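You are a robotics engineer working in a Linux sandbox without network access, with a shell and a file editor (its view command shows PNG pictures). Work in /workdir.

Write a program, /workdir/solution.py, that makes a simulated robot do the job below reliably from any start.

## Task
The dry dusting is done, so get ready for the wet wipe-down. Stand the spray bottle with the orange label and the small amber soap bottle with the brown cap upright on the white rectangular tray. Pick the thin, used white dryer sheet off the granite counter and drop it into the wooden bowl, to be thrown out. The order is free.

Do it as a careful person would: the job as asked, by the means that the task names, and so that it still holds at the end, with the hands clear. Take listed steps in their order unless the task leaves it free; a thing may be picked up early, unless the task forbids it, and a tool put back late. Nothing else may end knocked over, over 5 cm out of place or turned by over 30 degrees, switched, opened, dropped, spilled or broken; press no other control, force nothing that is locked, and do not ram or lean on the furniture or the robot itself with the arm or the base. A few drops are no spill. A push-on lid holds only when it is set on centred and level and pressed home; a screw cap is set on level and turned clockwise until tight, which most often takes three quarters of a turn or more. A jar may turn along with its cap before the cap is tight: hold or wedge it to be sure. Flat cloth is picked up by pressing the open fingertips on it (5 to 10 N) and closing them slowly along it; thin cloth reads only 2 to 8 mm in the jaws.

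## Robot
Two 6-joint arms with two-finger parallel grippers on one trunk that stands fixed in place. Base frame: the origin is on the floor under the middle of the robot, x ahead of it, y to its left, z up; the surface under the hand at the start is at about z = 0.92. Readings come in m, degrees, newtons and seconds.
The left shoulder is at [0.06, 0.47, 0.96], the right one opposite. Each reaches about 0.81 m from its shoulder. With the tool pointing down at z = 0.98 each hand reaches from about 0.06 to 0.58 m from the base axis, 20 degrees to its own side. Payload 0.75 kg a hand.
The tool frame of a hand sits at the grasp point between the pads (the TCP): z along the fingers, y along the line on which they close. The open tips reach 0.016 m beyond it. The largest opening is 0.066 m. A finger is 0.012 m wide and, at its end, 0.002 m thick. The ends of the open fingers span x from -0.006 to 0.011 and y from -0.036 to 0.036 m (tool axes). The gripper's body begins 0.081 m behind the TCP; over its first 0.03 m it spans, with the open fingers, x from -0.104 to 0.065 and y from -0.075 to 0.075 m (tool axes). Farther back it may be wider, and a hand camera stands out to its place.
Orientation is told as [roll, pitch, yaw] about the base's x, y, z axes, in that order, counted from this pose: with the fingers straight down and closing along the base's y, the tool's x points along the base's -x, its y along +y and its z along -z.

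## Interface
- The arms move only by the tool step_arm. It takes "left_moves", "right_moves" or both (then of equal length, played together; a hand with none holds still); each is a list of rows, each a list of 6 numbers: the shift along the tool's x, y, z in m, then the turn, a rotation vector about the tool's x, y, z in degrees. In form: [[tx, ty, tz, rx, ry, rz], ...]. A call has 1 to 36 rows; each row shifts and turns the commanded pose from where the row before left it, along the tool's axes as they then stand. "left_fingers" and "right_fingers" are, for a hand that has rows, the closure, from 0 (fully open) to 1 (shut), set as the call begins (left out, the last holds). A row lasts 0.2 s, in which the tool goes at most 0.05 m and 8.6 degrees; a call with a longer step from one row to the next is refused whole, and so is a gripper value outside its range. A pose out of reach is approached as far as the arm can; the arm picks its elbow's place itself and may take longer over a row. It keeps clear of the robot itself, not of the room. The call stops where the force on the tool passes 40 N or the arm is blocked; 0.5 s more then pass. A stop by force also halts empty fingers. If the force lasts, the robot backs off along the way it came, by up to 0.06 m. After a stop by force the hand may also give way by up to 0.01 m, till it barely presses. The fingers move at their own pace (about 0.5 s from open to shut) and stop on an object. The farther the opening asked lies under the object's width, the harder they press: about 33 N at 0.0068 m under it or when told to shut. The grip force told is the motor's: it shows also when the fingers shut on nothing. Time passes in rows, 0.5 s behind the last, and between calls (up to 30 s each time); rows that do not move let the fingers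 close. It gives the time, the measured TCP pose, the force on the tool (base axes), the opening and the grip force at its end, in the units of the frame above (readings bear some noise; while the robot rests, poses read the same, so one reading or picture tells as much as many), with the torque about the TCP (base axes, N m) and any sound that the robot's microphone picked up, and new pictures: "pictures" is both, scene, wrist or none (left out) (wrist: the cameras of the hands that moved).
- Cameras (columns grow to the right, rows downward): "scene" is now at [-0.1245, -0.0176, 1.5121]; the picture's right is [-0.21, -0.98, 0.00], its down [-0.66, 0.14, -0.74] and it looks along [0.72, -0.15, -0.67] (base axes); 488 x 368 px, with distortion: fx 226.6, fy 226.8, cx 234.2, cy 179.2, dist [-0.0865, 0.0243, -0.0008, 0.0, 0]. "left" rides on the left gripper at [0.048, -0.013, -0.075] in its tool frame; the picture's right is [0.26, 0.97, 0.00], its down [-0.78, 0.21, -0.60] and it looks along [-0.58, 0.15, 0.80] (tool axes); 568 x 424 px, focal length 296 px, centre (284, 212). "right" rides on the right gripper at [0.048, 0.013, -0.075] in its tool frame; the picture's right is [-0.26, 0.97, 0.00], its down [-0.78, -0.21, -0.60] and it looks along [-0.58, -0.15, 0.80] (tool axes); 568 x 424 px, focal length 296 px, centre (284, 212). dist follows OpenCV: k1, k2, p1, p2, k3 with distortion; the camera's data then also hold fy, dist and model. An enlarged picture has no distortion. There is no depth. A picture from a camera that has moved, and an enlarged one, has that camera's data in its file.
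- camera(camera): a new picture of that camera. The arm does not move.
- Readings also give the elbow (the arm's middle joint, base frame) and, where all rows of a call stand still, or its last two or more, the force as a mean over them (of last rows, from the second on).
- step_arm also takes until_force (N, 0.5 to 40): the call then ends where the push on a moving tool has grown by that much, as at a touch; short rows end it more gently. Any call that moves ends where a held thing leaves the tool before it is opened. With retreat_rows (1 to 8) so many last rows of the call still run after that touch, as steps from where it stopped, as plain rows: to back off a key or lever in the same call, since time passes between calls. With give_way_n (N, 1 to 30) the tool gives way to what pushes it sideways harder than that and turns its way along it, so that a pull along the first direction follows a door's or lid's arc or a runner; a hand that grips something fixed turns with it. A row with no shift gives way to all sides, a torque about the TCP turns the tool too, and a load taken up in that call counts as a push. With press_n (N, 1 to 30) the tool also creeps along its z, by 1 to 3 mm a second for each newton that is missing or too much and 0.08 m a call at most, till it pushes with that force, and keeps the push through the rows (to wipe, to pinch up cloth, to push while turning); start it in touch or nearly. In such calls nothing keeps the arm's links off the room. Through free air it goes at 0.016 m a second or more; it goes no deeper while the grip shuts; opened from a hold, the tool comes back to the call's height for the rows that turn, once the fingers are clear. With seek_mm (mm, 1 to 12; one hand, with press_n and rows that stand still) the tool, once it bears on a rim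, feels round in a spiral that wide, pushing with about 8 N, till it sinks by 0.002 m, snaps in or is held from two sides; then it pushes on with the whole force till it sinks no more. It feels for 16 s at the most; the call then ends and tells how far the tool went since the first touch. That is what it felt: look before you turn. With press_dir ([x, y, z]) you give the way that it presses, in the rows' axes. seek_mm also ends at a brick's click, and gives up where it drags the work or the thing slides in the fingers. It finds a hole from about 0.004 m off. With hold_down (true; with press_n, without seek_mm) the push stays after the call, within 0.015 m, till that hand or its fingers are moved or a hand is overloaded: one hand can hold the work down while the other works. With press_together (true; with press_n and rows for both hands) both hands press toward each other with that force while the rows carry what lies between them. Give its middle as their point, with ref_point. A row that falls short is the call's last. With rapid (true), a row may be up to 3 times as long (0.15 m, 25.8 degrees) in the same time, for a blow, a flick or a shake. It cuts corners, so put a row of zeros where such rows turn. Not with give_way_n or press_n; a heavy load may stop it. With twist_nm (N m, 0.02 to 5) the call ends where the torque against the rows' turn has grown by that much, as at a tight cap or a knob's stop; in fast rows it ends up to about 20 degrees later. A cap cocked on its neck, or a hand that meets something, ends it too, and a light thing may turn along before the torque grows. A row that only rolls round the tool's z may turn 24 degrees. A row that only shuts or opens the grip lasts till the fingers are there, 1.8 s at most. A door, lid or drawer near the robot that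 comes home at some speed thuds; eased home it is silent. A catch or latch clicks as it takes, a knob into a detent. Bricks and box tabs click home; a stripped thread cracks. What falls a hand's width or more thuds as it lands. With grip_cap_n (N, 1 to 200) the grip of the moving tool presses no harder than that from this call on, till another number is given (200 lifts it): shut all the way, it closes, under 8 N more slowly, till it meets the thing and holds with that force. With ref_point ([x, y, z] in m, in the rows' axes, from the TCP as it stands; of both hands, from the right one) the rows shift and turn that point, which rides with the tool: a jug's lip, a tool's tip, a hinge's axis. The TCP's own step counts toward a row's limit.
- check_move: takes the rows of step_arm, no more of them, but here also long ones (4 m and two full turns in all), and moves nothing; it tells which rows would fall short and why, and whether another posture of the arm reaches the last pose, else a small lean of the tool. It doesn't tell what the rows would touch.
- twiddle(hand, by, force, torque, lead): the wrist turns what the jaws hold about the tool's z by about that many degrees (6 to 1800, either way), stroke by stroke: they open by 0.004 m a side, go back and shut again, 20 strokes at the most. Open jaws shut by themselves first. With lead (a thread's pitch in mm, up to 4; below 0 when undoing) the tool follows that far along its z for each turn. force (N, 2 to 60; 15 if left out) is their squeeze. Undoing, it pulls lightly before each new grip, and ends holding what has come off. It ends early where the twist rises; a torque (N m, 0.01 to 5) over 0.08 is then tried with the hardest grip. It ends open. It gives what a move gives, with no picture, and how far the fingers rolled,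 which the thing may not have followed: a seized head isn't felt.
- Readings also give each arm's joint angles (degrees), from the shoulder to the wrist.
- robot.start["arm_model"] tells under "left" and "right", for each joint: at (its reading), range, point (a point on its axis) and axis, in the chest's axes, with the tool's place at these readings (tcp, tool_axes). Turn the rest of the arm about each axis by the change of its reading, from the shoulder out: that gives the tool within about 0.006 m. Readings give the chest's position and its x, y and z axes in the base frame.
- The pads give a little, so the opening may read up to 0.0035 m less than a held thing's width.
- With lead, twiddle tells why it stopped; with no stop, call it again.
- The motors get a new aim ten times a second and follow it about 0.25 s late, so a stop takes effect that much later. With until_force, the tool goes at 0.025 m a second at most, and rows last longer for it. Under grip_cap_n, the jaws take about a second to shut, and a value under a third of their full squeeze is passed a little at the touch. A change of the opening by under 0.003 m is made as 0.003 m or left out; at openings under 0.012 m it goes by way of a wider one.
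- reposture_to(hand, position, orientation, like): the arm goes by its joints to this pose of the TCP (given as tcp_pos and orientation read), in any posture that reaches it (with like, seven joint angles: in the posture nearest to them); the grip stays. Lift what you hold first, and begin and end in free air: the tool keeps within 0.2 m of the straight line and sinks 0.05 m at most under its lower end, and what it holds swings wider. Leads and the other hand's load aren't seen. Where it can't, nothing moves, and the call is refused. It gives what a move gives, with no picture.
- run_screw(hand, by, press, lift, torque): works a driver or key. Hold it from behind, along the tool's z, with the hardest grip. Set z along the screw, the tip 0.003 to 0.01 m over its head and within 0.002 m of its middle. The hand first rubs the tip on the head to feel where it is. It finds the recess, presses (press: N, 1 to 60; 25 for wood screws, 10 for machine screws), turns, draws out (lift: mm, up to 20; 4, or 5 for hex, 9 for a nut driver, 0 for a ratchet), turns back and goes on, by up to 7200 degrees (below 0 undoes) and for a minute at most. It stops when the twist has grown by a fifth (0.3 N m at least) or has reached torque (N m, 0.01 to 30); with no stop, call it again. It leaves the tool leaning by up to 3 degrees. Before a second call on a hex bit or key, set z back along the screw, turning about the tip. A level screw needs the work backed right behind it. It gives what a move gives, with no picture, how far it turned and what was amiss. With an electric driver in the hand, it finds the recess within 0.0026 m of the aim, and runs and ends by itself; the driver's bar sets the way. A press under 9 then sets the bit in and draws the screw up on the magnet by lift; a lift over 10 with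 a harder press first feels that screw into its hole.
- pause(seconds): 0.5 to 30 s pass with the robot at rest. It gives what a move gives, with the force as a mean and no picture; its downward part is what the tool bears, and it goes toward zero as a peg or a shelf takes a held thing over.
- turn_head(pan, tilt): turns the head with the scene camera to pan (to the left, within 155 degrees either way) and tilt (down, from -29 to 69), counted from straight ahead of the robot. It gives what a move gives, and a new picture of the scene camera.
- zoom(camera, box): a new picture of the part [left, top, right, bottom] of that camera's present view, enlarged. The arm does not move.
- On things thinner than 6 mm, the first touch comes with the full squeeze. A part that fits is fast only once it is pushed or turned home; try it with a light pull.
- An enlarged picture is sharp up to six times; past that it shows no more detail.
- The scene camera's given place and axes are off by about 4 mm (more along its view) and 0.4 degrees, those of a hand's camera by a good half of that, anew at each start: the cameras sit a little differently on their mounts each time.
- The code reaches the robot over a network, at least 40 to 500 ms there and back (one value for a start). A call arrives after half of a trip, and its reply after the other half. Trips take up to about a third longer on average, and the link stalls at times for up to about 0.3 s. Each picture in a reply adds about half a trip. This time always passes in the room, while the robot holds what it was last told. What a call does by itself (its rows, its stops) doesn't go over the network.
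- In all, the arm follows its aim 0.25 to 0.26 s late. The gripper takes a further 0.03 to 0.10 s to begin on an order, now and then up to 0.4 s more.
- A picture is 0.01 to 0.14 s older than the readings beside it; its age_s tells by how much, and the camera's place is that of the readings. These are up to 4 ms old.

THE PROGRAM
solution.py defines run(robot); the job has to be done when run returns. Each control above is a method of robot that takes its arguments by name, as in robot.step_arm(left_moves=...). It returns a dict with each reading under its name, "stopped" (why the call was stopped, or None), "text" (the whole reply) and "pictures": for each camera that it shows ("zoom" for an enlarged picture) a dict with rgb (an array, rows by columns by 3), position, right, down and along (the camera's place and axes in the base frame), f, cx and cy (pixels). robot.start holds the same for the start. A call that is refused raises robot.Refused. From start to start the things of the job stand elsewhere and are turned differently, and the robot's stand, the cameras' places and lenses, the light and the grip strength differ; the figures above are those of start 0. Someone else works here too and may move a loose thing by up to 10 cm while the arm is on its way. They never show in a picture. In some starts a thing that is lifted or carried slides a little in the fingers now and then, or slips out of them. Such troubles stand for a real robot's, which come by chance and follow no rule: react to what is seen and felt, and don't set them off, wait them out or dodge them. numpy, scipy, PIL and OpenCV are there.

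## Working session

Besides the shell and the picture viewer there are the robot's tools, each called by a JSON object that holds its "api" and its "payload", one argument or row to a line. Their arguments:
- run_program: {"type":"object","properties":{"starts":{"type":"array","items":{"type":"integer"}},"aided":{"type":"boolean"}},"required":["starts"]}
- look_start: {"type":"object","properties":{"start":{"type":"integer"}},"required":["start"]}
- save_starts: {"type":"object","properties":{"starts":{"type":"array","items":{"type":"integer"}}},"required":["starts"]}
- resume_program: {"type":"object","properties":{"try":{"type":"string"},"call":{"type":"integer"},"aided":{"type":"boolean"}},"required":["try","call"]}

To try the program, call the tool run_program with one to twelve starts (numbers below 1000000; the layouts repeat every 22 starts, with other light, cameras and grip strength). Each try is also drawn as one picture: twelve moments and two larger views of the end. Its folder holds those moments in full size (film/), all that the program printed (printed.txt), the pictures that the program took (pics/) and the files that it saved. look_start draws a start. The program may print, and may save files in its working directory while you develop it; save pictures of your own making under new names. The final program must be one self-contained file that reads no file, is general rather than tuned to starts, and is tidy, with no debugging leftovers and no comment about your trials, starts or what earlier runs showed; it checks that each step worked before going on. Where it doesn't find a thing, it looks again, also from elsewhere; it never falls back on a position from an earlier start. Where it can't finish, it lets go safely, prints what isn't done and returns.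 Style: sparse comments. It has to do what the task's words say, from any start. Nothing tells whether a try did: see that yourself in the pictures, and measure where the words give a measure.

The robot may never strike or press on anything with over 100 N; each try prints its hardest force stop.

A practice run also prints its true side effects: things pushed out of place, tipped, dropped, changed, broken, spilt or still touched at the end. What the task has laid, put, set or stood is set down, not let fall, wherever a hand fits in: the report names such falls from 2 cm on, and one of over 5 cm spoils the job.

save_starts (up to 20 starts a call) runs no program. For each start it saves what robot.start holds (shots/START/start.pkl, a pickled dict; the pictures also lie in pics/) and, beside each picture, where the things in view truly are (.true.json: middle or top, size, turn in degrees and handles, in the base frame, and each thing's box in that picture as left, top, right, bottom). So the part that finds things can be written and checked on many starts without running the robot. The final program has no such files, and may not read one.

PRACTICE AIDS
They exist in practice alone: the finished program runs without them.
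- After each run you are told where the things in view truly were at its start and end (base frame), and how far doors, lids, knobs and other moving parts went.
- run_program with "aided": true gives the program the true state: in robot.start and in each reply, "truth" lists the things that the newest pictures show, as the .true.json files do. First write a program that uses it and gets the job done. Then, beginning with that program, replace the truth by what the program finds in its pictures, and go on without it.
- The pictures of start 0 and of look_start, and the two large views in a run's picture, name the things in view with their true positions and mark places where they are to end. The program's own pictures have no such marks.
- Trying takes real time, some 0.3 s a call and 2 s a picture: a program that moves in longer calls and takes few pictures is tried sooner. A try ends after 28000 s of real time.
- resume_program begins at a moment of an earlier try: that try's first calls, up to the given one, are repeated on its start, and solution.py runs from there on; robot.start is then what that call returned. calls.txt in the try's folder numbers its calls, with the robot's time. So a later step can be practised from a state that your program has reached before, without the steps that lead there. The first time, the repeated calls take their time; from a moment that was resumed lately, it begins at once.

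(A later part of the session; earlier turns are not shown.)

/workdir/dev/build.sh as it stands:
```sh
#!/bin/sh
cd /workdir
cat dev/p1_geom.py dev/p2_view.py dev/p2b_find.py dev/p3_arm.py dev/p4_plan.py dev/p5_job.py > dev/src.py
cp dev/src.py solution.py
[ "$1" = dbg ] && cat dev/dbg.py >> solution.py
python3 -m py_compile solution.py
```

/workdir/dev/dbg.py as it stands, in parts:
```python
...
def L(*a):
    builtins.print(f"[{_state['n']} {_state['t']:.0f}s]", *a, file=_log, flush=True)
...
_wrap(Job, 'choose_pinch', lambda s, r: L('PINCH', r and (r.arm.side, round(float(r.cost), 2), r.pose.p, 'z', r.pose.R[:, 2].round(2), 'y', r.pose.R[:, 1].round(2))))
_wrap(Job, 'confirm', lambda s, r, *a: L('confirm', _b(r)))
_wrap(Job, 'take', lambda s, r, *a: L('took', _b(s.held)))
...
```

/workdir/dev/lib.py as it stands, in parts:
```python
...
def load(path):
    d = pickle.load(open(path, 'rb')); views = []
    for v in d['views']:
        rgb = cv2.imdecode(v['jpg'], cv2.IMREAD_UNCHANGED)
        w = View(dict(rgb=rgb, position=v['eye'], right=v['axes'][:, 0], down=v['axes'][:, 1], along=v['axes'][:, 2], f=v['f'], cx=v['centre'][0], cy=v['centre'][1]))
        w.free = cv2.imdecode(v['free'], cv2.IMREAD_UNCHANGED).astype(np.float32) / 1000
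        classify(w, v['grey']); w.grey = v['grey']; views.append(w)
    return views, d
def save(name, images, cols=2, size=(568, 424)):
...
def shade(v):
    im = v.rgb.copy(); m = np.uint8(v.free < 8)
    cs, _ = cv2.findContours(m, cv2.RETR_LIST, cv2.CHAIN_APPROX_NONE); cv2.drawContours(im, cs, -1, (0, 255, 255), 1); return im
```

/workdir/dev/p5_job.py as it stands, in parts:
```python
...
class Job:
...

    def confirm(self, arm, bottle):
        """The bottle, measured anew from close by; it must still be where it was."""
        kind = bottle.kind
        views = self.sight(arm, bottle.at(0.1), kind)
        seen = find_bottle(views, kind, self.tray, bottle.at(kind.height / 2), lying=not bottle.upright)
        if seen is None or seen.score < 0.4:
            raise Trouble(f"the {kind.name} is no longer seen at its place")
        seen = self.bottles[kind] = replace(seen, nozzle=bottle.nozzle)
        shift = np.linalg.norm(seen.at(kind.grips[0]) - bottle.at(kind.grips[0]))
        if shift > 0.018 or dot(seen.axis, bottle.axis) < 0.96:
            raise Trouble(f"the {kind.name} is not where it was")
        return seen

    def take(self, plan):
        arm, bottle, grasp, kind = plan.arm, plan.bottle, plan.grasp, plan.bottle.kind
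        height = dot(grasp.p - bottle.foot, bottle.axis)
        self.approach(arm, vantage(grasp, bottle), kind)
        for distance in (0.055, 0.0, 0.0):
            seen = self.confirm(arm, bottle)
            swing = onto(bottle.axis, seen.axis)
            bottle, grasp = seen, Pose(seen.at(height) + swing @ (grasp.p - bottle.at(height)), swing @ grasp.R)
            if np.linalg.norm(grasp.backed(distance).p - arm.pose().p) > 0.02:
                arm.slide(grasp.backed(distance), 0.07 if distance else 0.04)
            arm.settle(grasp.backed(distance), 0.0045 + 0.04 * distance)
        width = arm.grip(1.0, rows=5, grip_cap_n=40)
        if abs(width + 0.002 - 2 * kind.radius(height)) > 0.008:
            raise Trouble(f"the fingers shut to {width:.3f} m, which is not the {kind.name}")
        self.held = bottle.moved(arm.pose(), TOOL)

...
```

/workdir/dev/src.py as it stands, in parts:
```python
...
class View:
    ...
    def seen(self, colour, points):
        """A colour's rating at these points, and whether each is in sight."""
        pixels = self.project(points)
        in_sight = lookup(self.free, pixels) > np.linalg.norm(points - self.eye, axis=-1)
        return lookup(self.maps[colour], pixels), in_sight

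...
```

{"api": "run_program", "payload": {
  "starts": [65,66,67],
  "aided": true
}}

```text
start 65: the program ran to its end; ended at 126 s after 129 calls; force stops 0; side effects: none; picture: runs/016_start65/film.png
truly, at the start (base frame, m): surface spray bottle middle [0.34, -0.17, 1.011], turned 180.0 degrees; decor riser top [0.42, -0.3, 0.959], turned 0.0 degrees; soap bottle middle [0.539, -0.058, 0.99], turned -144.0 degrees; used dryer sheet middle [0.371, -0.004, 0.925], its own corners [[0.339, -0.118, 0.933], [0.43, -0.101, 0.92], [0.392, 0.077, 0.955], [0.411, 0.068, 0.932]], 62% lying open; wooden bowl middle [0.316, 0.226, 0.946], turned 175.0 degrees; surface spray head middle [0.346, -0.17, 1.039], turned 180.0 degrees; surface spray nozzle middle [0.381, -0.17, 1.131], turned to -0.0 degrees (shut -90.0, open 0.0); decor riser middle [0.42, -0.3, 0.94], turned 0.0 degrees; flip lid middle [0.539, -0.058, 1.067], turned to -0.0 degrees (shut 0.0, open 150.0); cap middle [0.539, -0.058, 1.055], turned -144.0 degrees; window spray nozzle middle [0.546, 0.264, 1.166], turned to -0.0 degrees (shut -90.0, open 0.0); window spray trigger middle [0.561, 0.265, 1.137], turned to -0.0 degrees (shut 0.0, open 17.0); window spray head middle [0.59, 0.267, 1.061], turned 4.0 degrees; window spray bottle middle [0.598, 0.268, 1.032], turned 4.0 degrees; degreaser spray head middle [0.674, 0.258, 1.058], turned 76.0 degrees; degreaser spray trigger middle [0.669, 0.237, 1.139], turned to -0.0 degrees (shut 0.0, open 17.0)
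truly, at the end (base frame, m): surface spray bottle middle [0.48, -0.301, 1.051], turned 168.0 degrees; soap bottle middle [0.383, -0.305, 1.03], turned -161.0 degrees; used dryer sheet middle [0.371, -0.004, 0.925], its own corners [[0.339, -0.118, 0.933], [0.43, -0.101, 0.92], [0.392, 0.077, 0.955], [0.411, 0.068, 0.932]], 62% lying open; wooden bowl middle [0.316, 0.226, 0.946], turned 175.0 degrees; flip lid middle [0.383, -0.305, 1.107], turned to -0.0 degrees (shut 0.0, open 150.0); cap middle [0.383, -0.305, 1.095], turned -161.0 degrees; surface spray head middle [0.486, -0.302, 1.079], turned 168.0 degrees; surface spray nozzle middle [0.52, -0.309, 1.171], turned to -0.0 degrees (shut -90.0, open 0.0); surface spray trigger middle [0.508, -0.307, 1.143], turned to -0.0 degrees (shut 0.0, open 17.0); window spray nozzle middle [0.546, 0.264, 1.166], turned to -0.0 degrees (shut -90.0, open 0.0); window spray trigger middle [0.561, 0.265, 1.137], turned to -0.0 degrees (shut 0.0, open 17.0); decor riser middle [0.42, -0.3, 0.94], turned 0.0 degrees; window spray head middle [0.59, 0.267, 1.061], turned 4.0 degrees
truly, parts that move: surface spray nozzle turns from -90 (shut) to 0 (open) degrees: -0 at the start, -0 to -0 on the way, -0 at the end; flip lid turns from 0 (shut) to 150 (open) degrees: -0 at the start, -0 to -0 on the way, -0 at the end; window spray nozzle turns from -90 (shut) to 0 (open) degrees: -0 at the start, -0 to -0 on the way, -0 at the end; window spray trigger turns from 0 (shut) to 17 (open) degrees: -0 at the start, -0 to -0 on the way, -0 at the end; degreaser spray trigger turns from 0 (shut) to 17 (open) degrees: -0 at the start, -0 to -0 on the way, -0 at the end; surface spray trigger turns from 0 (shut) to 17 (open) degrees: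 -0 at the start, -0 to -0 on the way, -0 at the end; box flap turns from 0 (shut) to 170 (open) degrees: -0 at the start, -0 to -0 on the way, -0 at the end; degreaser spray nozzle turns from -90 (shut) to 0 (open) degrees: -90 at the start, -90 to -90 on the way, -90 at the end
the right hand takes the spray bottle
practice break
the right hand takes the spray bottle
the right hand takes the soap bottle
practice break
done: both bottles stand on the tray and the dryer sheet is in the bowl

start 66: the program ran to its end; ended at 238 s after 167 calls; force stops 0; side effects: none; picture: runs/016_start66/film.png
truly, at the start (base frame, m): surface spray bottle middle [0.39, -0.22, 1.011], turned 180.0 degrees; decor riser top [0.47, -0.35, 0.959], turned 0.0 degrees; soap bottle middle [0.553, -0.05, 0.99], turned 75.0 degrees; used dryer sheet middle [0.421, -0.054, 0.925], its own corners [[0.389, -0.168, 0.933], [0.48, -0.151, 0.92], [0.442, 0.027, 0.955], [0.461, 0.018, 0.932]], 62% lying open; wooden bowl middle [0.42, 0.177, 0.946], turned 12.0 degrees; surface spray head middle [0.396, -0.22, 1.039], turned 180.0 degrees; surface spray trigger middle [0.418, -0.22, 1.103], turned to -0.0 degrees (shut 0.0, open 17.0); surface spray nozzle middle [0.431, -0.22, 1.131], turned to -0.0 degrees (shut -90.0, open 0.0); decor riser middle [0.47, -0.35, 0.94], turned 0.0 degrees; flip lid middle [0.553, -0.05, 1.067], turned to -0.0 degrees (shut 0.0, open 150.0); cap middle [0.553, -0.05, 1.055], turned 75.0 degrees; window spray nozzle middle [0.596, 0.214, 1.166], turned to -0.0 degrees (shut -90.0, open 0.0); window spray trigger middle [0.611, 0.215, 1.137], turned to -0.0 degrees (shut 0.0, open 17.0); window spray head middle [0.64, 0.217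, 1.061], turned 4.0 degrees
truly, at the end (base frame, m): surface spray bottle middle [0.532, -0.349, 1.051], turned 165.0 degrees; soap bottle middle [0.431, -0.347, 1.03], turned 48.0 degrees; used dryer sheet middle [0.421, -0.054, 0.925], its own corners [[0.389, -0.168, 0.933], [0.48, -0.151, 0.92], [0.442, 0.027, 0.955], [0.461, 0.018, 0.932]], 62% lying open; wooden bowl middle [0.42, 0.177, 0.946], turned 12.0 degrees; flip lid middle [0.431, -0.347, 1.107], turned to -0.0 degrees (shut 0.0, open 150.0); cap middle [0.431, -0.347, 1.095], turned 48.0 degrees; surface spray head middle [0.537, -0.351, 1.079], turned 165.0 degrees; surface spray trigger middle [0.559, -0.356, 1.143], turned to -0.0 degrees (shut 0.0, open 17.0); decor riser middle [0.47, -0.35, 0.94], turned 0.0 degrees; window spray nozzle middle [0.596, 0.214, 1.166], turned to -0.0 degrees (shut -90.0, open 0.0); window spray trigger middle [0.611, 0.215, 1.137], turned to -0.0 degrees (shut 0.0, open 17.0)
truly, parts that move: surface spray trigger turns from 0 (shut) to 17 (open) degrees: -0 at the start, -0 to -0 on the way, -0 at the end; surface spray nozzle turns from -90 (shut) to 0 (open) degrees: -0 at the start, -0 to -0 on the way, -0 at the end; flip lid turns from 0 (shut) to 150 (open) degrees: -0 at the start, -0 to -0 on the way, -0 at the end; window spray nozzle turns from -90 (shut) to 0 (open) degrees: -0 at the start, -0 to -0 on the way, -0 at the end; window spray trigger turns from 0 (shut) to 17 (open) degrees: -0 at the start, -0 to -0 on the way, -0 at the end; box flap turns from 0 (shut) to 170 (open) degrees: -0 at the start, -0 to -0 on the way, -0 at the end
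the right hand takes the spray bottle
practice break
the right hand takes the spray bottle
the right hand takes the soap bottle
practice break
the right hand takes the soap bottle
done: both bottles stand on the tray and the dryer sheet is in the bowl

start 67: the program ran to its end; ended at 180 s after 146 calls; force stops 0; side effects: none; picture: runs/016_start67/film.png
truly, at the start (base frame, m): surface spray bottle middle [0.34, 0.03, 1.011], turned 180.0 degrees; decor riser top [0.42, -0.1, 0.959], turned 0.0 degrees; soap bottle middle [0.418, 0.035, 0.99], turned -12.0 degrees; used dryer sheet middle [0.371, 0.196, 0.925], its own corners [[0.339, 0.082, 0.933], [0.43, 0.099, 0.92], [0.392, 0.277, 0.955], [0.411, 0.268, 0.932]], 62% lying open; wooden bowl middle [0.366, 0.463, 0.946], turned -112.0 degrees; surface spray head middle [0.346, 0.03, 1.039], turned 180.0 degrees; flip lid middle [0.418, 0.035, 1.067], turned to -0.0 degrees (shut 0.0, open 150.0); cap middle [0.418, 0.035, 1.055], turned -12.0 degrees; countertop bin middle [0.565, -0.405, 0.995], turned 0.0 degrees; window spray head middle [0.59, 0.467, 1.061], turned 4.0 degrees; decor riser middle [0.42, -0.1, 0.94], turned 0.0 degrees; window spray bottle middle [0.598, 0.468, 1.032], turned 4.0 degrees
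truly, at the end (base frame, m): surface spray bottle middle [0.372, -0.105, 1.051], turned -130.0 degrees; decor riser top [0.42, -0.1, 0.959], turned 0.0 degrees; soap bottle middle [0.494, -0.075, 1.03], turned -17.0 degrees; used dryer sheet middle [0.371, 0.196, 0.925], its own corners [[0.339, 0.082, 0.933], [0.43, 0.099, 0.92], [0.392, 0.277, 0.955], [0.411, 0.268, 0.932]], 62% lying open; wooden bowl middle [0.366, 0.463, 0.946], turned -112.0 degrees; window spray nozzle middle [0.546, 0.464, 1.166], turned to -0.0 degrees (shut -90.0, open 0.0); window spray trigger middle [0.561, 0.465, 1.137], turned to -0.0 degrees (shut 0.0, open 17.0); window spray head middle [0.59, 0.467, 1.061], turned 4.0 degrees; surface spray head middle [0.376, -0.1, 1.079], turned -130.0 degrees; surface spray trigger middle [0.39, -0.083, 1.143], turned to -0.0 degrees (shut 0.0, open 17.0); surface spray nozzle middle [0.398, -0.073, 1.171], turned to -0.0 degrees (shut -90.0, open 0.0); countertop bin middle [0.565, -0.405, 0.995], turned 0.0 degrees; window spray bottle middle [0.598, 0.468, 1.032], turned 4.0 degrees; degreaser spray trigger middle [0.669, 0.437, 1.139], turned to -0.0 degrees (shut 0.0, open 17.0); degreaser spray head middle [0.674, 0.458, 1.058], turned 76.0 degrees
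truly, parts that move: flip lid turns from 0 (shut) to 150 (open) degrees: -0 at the start, -0 to -0 on the way, -0 at the end; window spray nozzle turns from -90 (shut) to 0 (open) degrees: -0 at the start, -0 to -0 on the way, -0 at the end; window spray trigger turns from 0 (shut) to 17 (open) degrees: -0 at the start, -0 to -0 on the way, -0 at the end; degreaser spray trigger turns from 0 (shut) to 17 (open) degrees: -0 at the start, -0 to -0 on the way, -0 at the end; degreaser spray nozzle turns from -90 (shut) to 0 (open) degrees: -90 at the start, -90 to -90 on the way, -90 at the end; surface spray nozzle turns from -90 (shut) to 0 (open) degrees: -0 at the start, -0 to -0 on the way, -0 at the end; surface spray trigger turns from 0 (shut) to 17 (open) degrees: -0 at the start, -0 to -0 on the way, -0 at the end; box flap turns from 0 (shut) to 170 (open) degrees: -0 at the start, -0 to -0 on the way, -0 at the end
the right hand takes the spray bottle
practice break
the left hand takes the soap bottle
practice break
the left hand takes the soap bottle
done: both bottles stand on the tray and the dryer sheet is in the bowl
```

```bash
cd /workdir/dev; python3 sum.py '016*'; for s in 65 66 67; do grep -E -A2 'LOOK' ../runs/016_start$s/log.txt | grep -E '^ +s'; echo; done; grep -E 'PLAN|hold' ../runs/016_start67/log.txt | cut -c1-220
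```

```text
016_start65 
   spray@23 h146 a38 
   !28 practice break > h199 a39 s0.82 z-37 t2 > h199 a39 s0.80 z-11 t1 > h200 a38 s0.80 z-37 t1 
   spray@63 h148 a38 > h149 a38 s0.74 z23 t3 > h154 a38 s0.90 z35 t1 > h154 a36 s0.88 z1 t0 
   soap@100 h80 a44 > h82 a43 s0.88 z18 t3 
   !106 practice break > h81 a44 s1.06 z33 t2 > h82 a44 s0.99 z31 t2 > h82 a43 s1.01 z0 t2 | end 0.017532, 0.0)
016_start66 
   spray@23 h147 a38 
   !28 practice break > h196 a40 s0.87 z-37 t0 > h198 a41 s0.82 z-10 t0 > h198 a38 s0.83 z-38 t0 
   spray@63 h146 a38 > h146 a39 s0.76 z25 t2 > h147 a39 s0.90 z40 t1 > h148 a38 s0.89 z0 t2 
   soap@100 h79 a44 > h80 a44 s1.03 z18 t2 
   !105 practice break > h79 a44 s1.03 z17 t2 > h79 a44 s1.05 z-11 t1 > h81 a44 s1.03 z-40 t3 
   soap@141 h78 a44 > h78 a44 s1.04 z23 t2 > h80 a45 s1.08 z39 t2 > h80 a44 s1.08 z-2 t1 | end 00000002, 0.0)
016_start67 
   spray@24 h148 a38 
   !29 practice break > h208 a37 s0.77 z-44 t1 > h226 a37 s0.73 z5 t2 > h224 a36 s0.69 z6 t1 
   soap@66 h77 a22 > h78 a22 s0.77 z25 t2 
   !72 practice break > h78 a22 s0.77 z59 t3 > h78 a24 s0.78 z-35 t2 > h79 a24 s0.81 z-26 t1 > h79 a24 s0.80 z2 t1 > h78 a25 s0.78 z-40 t0 
   soap@119 h78 a22 > h79 a23 s0.76 z29 t2 > h79 a23 s0.76 z55 t3 > h79 a23 s0.75 z-1 t1 | end 0.018072, 0.0)
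     spray bottle foot [ 0.339 -0.171  0.92 ] axis [0. 0. 1.] noz [1.   0.06 0.  ] s 0.77
     soap bottle foot [ 0.5395 -0.06    0.92  ] axis [0. 0. 1.] noz None s 0.97
     spray bottle foot [ 0.339 -0.169  0.92 ] axis [0. 0. 1.] noz [0.97 0.24 0.  ] s 0.69
     soap bottle foot [ 0.54   -0.0605  0.92  ] axis [0. 0. 1.] noz None s 0.97
     spray bottle foot [ 0.4825 -0.305   0.959 ] axis [0. 0. 1.] noz [ 0.99 -0.11  0.  ] s 0.76
     soap bottle foot [ 0.54   -0.0605  0.92  ] axis [0. 0. 1.] noz None s 0.98
     spray bottle foot [ 0.482 -0.305  0.959] axis [0. 0. 1.] noz [ 0.99 -0.11  0.  ] s 0.72
     soap bottle foot [ 0.381 -0.306  0.959] axis [0. 0. 1.] noz None s 1.05

     spray bottle foot [ 0.3925 -0.219   0.92  ] axis [0. 0. 1.] noz [1.   0.06 0.  ] s 0.87
     soap bottle foot [ 0.5545 -0.0475  0.92  ] axis [0. 0. 1.] noz None s 0.89
     spray bottle foot [ 0.393 -0.218  0.92 ] axis [0. 0. 1.] noz [1.   0.06 0.  ] s 0.83
     soap bottle foot [ 0.5545 -0.048   0.92  ] axis [0. 0. 1.] noz None s 0.91
     spray bottle foot [ 0.5355 -0.3475  0.959 ] axis [0. 0. 1.] noz [ 0.9  -0.44  0.  ] s 0.74
     soap bottle foot [ 0.5565 -0.05    0.92  ] axis [0. 0. 1.] noz None s 0.88
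     spray bottle foot [ 0.535 -0.348  0.959] axis [0. 0. 1.] noz [ 0.9  -0.44  0.  ] s 0.76
     soap bottle foot [ 0.5015 -0.186   0.92  ] axis [0. 0. 1.] noz None s 0.95
     spray bottle foot [ 0.535 -0.347  0.959] axis [0. 0. 1.] noz [ 0.9  -0.44  0.  ] s 0.70
     soap bottle foot [ 0.433  -0.3455  0.959 ] axis [0. 0. 1.] noz None s 1.10

     spray bottle foot [0.3405 0.03   0.92  ] axis [0. 0. 1.] noz [1.   0.06 0.  ] s 0.86
     soap bottle foot [0.4155 0.033  0.92  ] axis [0. 0. 1.] noz None s 0.79
     spray bottle foot [ 0.3695 -0.1045  0.959 ] axis [0. 0. 1.] noz [0.72 0.69 0.  ] s 0.66
     soap bottle foot [0.4165 0.0345 0.92  ] axis [0. 0. 1.] noz None s 1.09
     spray bottle foot [ 0.3695 -0.1045  0.959 ] axis [0. 0. 1.] noz [0.59 0.81 0.  ] s 0.70
     soap bottle foot [0.463 0.041 0.92 ] axis [0. 0. 1.] noz None s 0.99
     spray bottle foot [ 0.37   -0.1045  0.959 ] axis [0. 0. 1.] noz [0.59 0.81 0.  ] s 0.71
     soap bottle foot [ 0.4945 -0.076   0.959 ] axis [0. 0. 1.] noz None s 1.02

[11 8s] PLAN ('right', 'spray bottle', 0.25, 'z', array([ 0.68,  0.4 , -0.62]), 'to', array([ 0.4745, -0.0988,  0.959 ]), array([ 0.6 ,  0.51, -0.62]))
[31 40s] hold spray bottle foot [0.1671 0.0031 0.1243] axis [-0.8  -0.02 -0.6 ] noz [-0.53 -0.46  0.71] s 0.77 world [0.3353 0.0278 0.9151] [0.024 0.006 1.   ]
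[35 46s] hold spray bottle foot [0.1727 0.0104 0.1446] axis [-0.8  -0.06 -0.6 ] noz [-0.52 -0.46  0.72] s 0.73 world [ 0.373  -0.0848  0.9635] [ 0.031 -0.014  0.999]
[41 52s] hold spray bottle foot [0.1748 0.0104 0.1414] axis [-0.8  -0.06 -0.59] noz [-0.51 -0.46  0.73] s 0.69 world [ 0.361  -0.1018  0.9648] [0.01  0.001 1.   ]
[52 62s] PLAN ('left', 'soap bottle', 0.88, 'z', array([ 0.31, -0.88, -0.37]), 'to', array([ 0.4913, -0.0757,  0.959 ]), array([ 0.16, -0.91, -0.37]))
[70 91s] hold soap bottle foot [0.0734 0.002  0.0279] axis [-0.92 -0.   -0.38] noz None s 0.77 world [0.4194 0.035  0.9842] [ 0.028 -0.009  1.   ]
[74 94s] hold soap bottle foot [0.0728 0.0026 0.0288] axis [-0.92 -0.   -0.38] noz None s 0.77 world [ 0.4648 -0.0383  1.0175] [-0.025  0.039  0.999]
[77 98s] hold soap bottle foot [0.0725 0.0026 0.0289] axis [-0.91 -0.   -0.41] noz None s 0.78 world [0.4636 0.043  0.9235] [ 0.027 -0.019  0.999]
[83 104s] hold soap bottle foot [0.074  0.0013 0.0296] axis [-0.91  0.01 -0.41] noz None s 0.81 world [0.465  0.0432 0.9333] [-0.011  0.019  1.   ]
[87 108s] hold soap bottle foot [0.073  0.0012 0.0297] axis [-0.91  0.01 -0.41] noz None s 0.80 world [0.4633 0.0427 0.9612] [0.013 0.01  1.   ]
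[95 117s] hold soap bottle foot [0.0713 0.0022 0.0318] axis [-0.91  0.   -0.42] noz None s 0.78 world [0.4652 0.0417 0.919 ] [0.005 0.002 1.   ]
[106 126s] PLAN ('left', 'soap bottle', 0.87, 'z', array([ 0.37, -0.85, -0.37]), 'to', array([ 0.4914, -0.0762,  0.959 ]), array([ 0.16, -0.91, -0.37]))
[123 154s] hold soap bottle foot [0.0733 0.0023 0.0304] axis [-0.92  0.   -0.39] noz None s 0.76 world [0.4676 0.0367 0.9877] [-0.014  0.04   0.999]
[127 158s] hold soap bottle foot [0.0732 0.0018 0.031 ] axis [-0.92  0.   -0.39] noz None s 0.76 world [ 0.4895 -0.0803  1.0138] [-0.028  0.041  0.999]
[135 167s] hold soap bottle foot [0.0727 0.0021 0.0317] axis [-0.92 -0.   -0.39] noz None s 0.75 world [ 0.4948 -0.0778  0.9583] [-0.008  0.017  1.   ]
```

```bash
cd /workdir/dev; ./build.sh; grep -E 'confirm soap' ../runs/008_start35/log.txt ../runs/008_start32/log.txt | cut -c1-160; ls ../runs/008_start35/*.pkl | xargs -n1 basename | tr '\n' ' '
```

```text
../runs/008_start35/log.txt:[53 58s] confirm soap bottle foot [0.55   0.1125 0.92  ] axis [0. 0. 1.] noz None s 1.13
../runs/008_start35/log.txt:[57 63s] confirm soap bottle foot [0.5585 0.114  0.92  ] axis [0. 0. 1.] noz None s 0.84
../runs/008_start35/log.txt:[61 67s] confirm soap bottle foot [0.553  0.1135 0.92  ] axis [0. 0. 1.] noz None s 0.49
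../runs/008_start32/log.txt:[53 55s] confirm soap bottle foot [0.4985 0.197  0.92  ] axis [0. 0. 1.] noz None s 1.06
../runs/008_start32/log.txt:[57 60s] confirm soap bottle foot [0.5    0.1975 0.92  ] axis [0. 0. 1.] noz None s 0.93
../runs/008_start32/log.txt:[61 63s] confirm soap bottle foot [0.499  0.1985 0.92  ] axis [0. 0. 1.] noz None s 0.57
v011_survey.pkl v014_sight.pkl v018_sight.pkl v022_sight.pkl v027_sight.pkl v028_tray.pkl v031_sight.pkl v032_tray.pkl v039_sight.pkl v050_survey.pkl v053_sight.pkl v057_sight.pkl v061_sight.pkl v068_sight.pkl v069_tray.pkl v072_sight.pkl v073_tray.pkl v080_sight.pkl v091_survey.pkl v094_sight.pkl v103_sight.pkl v117_survey.pkl 
```

```bash
cd /workdir/dev; python3 - <<'E'
from lib import *
ims=[]
for run,n in (('008_start35',61),('008_start32',61)):
    views,d=load(glob.glob(f'/workdir/runs/{run}/v{n:03d}_*.pkl')[0])
    ims+=[shade(v) for v in views]
save('a',ims,cols=2)
E
```

```text
(no output)
```

View /workdir/pics/a.png

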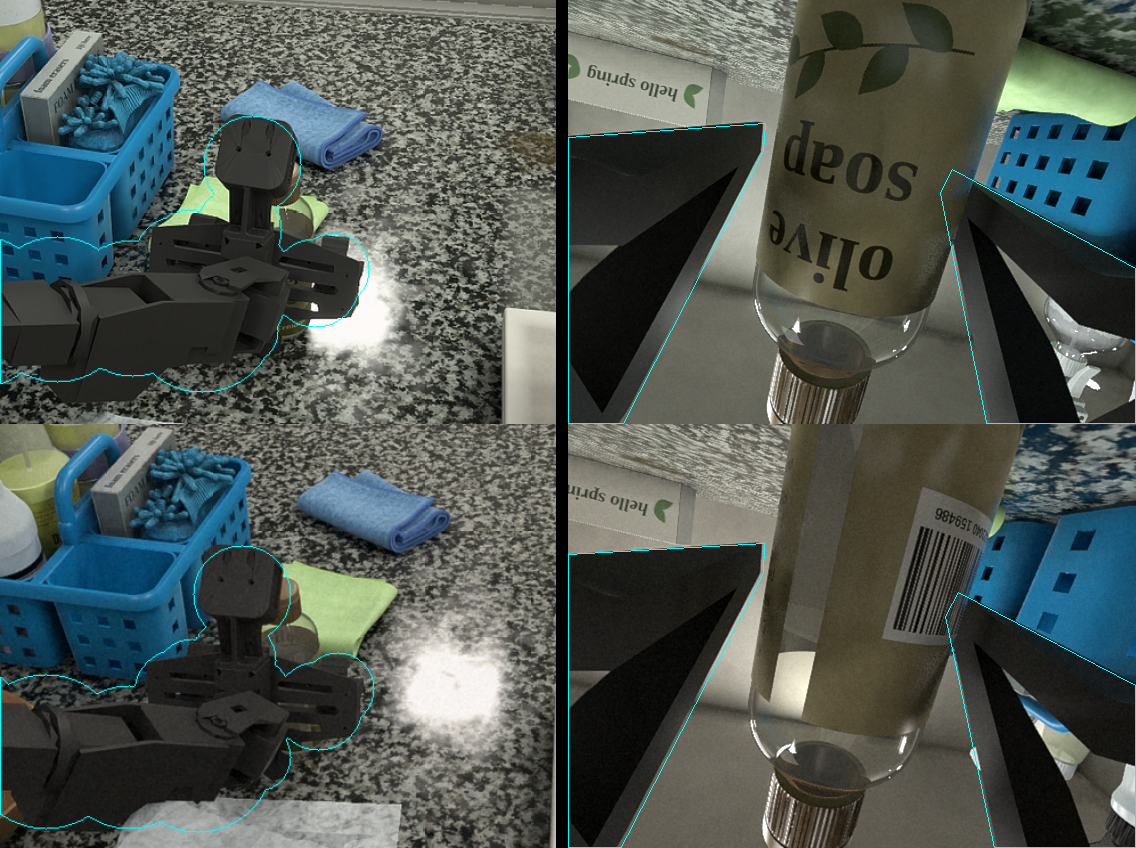

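```bash
cd /workdir/dev; python3 - <<'E'
def sub(f,a,b):
    s=open(f).read(); assert s.count(a)==1,(f,a,s.count(a)); open(f,'w').write(s.replace(a,b))
sub('p5_job.py','''    def confirm(self, arm, bottle):
        """The bottle, measured anew from close by; it must still be where it was."""
''','''    def confirm(self, arm, bottle, may_be_hidden):
        """The bottle, measured anew from close by; it must still be where it was."""
''')
sub('p5_job.py','''        if seen is None or seen.score < 0.4:
            raise''','''        if seen is None or seen.score < 0.4:
            if may_be_hidden:
                return bottle
            raise''')
sub('p5_job.py','seen = self.confirm(arm, bottle)','seen = self.confirm(arm, bottle, may_be_hidden=not distance)')
sub('dbg.py',"lambda s, r, *a: L('confirm'","lambda s, r, *a, **k: L('confirm'")
E
./build.sh; export OMP_NUM_THREADS=1; cat t26.py | head -40; time python3 t26.py soap 40 | tail -12
```

```text
# coverage of lying bottles
from t12 import *
def case(i, kind):
    dice = np.random.default_rng(i); J = setup(i % 22); b = J.bottles[kind]; other = SOAP if kind is SPRAY else SPRAY
    end = np.sign(dice.normal()) * 0.055
    if kind is SOAP: J.bottles[SPRAY] = replace(J.bottles[SPRAY], foot=J.tray.spot(-0.05, 0))
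    goal = J.tray.spot(0.06 if kind is SOAP else -0.05, 0)
    line_ = np.linspace(b.foot, goal, 60); m = J.tray.margin(line_)
    for _ in range(100):
        if i % 3 == 0:
            p = line_[dice.integers(60)] + dice.normal(0, .02, 3); ang = dice.uniform(-np.pi, np.pi)
        else:
            p = line_[np.argmax(m > -0.04)] + dice.normal(0, .02, 3); ang = np.pi / 2 + dice.normal(0, 0.6)
        axis = level(ang); ends = p + np.linspace(0, kind.height, 9)[:, None] * axis; mm = J.tray.margin(ends)
        floor = Tray.TOP if mm[:6].min() > 0 else COUNTER if mm.max() < -0.03 else None
        if floor is None or ends[:, 0].min() < 0.27: continue
        new = Bottle(kind, np.r_[p[:2], floor + kind.radius(0)], axis, np.cross(axis, UP) * np.sign(dice.normal()) if kind.has_nozzle else None)
        if J.space(kind).to_things(new.balls()) > 0.002: break
    J.bottles[kind] = new
    return J
if __name__ == '__main__':
    kind = SOAP if sys.argv[1] == 'soap' else SPRAY
    if len(sys.argv) > 3: object.__setattr__(kind, 'lying_dips', eval(sys.argv[3]))
    res = []; t = time.time()
    for i in range(int(sys.argv[2])):
        J = case(i, kind); b = J.bottles[kind]; o = sim(J, '')
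        ok = all(J.is_placed(q) for q in (SPRAY, SOAP)); res.append(ok and 'TROUBLE' not in o)
        if not res[-1]:
            g = b.at(kind.grips[0]); print(i, b.foot.round(2), f'ax{np.degrees(bearing(b.axis)):.0f}', ' '.join(f"{a.side[0]}{apart(g, a.shoulder):.2f}/{np.degrees(np.arccos(-b.axis @ level(bearing(g - a.shoulder)))):.0f}" for a in J.arms), 'TROUBLE' if 'TROUBLE' in o else '')
    print(np.mean(res), time.time() - t)
4 [0.58 0.01 0.95] ax34 l0.72/111 r0.78/172 
6 [ 0.64 -0.13  0.95] ax126 l0.76/9 r0.67/91 
11 [0.59 0.05 0.95] ax80 l0.65/68 r0.81/148 
28 [ 0.62 -0.18  0.95] ax100 l0.79/34 r0.66/114 
31 [ 0.64 -0.22  0.95] ax116 l0.82/15 r0.63/94 
38 [ 0.63 -0.17  0.95] ax105 l0.79/29 r0.66/109 
39 [ 0.63 -0.16  0.95] ax105 l0.78/30 r0.67/110 
0.825 91.22918796539307
real	1m31.700s
user	1m31.132s
sys	0m0.535s
```

```bash
cd /workdir; dev/build.sh; cmp solution.py dev/src.py && wc -l solution.py; grep -n -E 'open\(|pickle|truth|time\.sleep' solution.py; md5sum solution.py
```

```text
1603 solution.py
ed6fe44dc1ebe1e01cef6523a76d4ad1  solution.py
```

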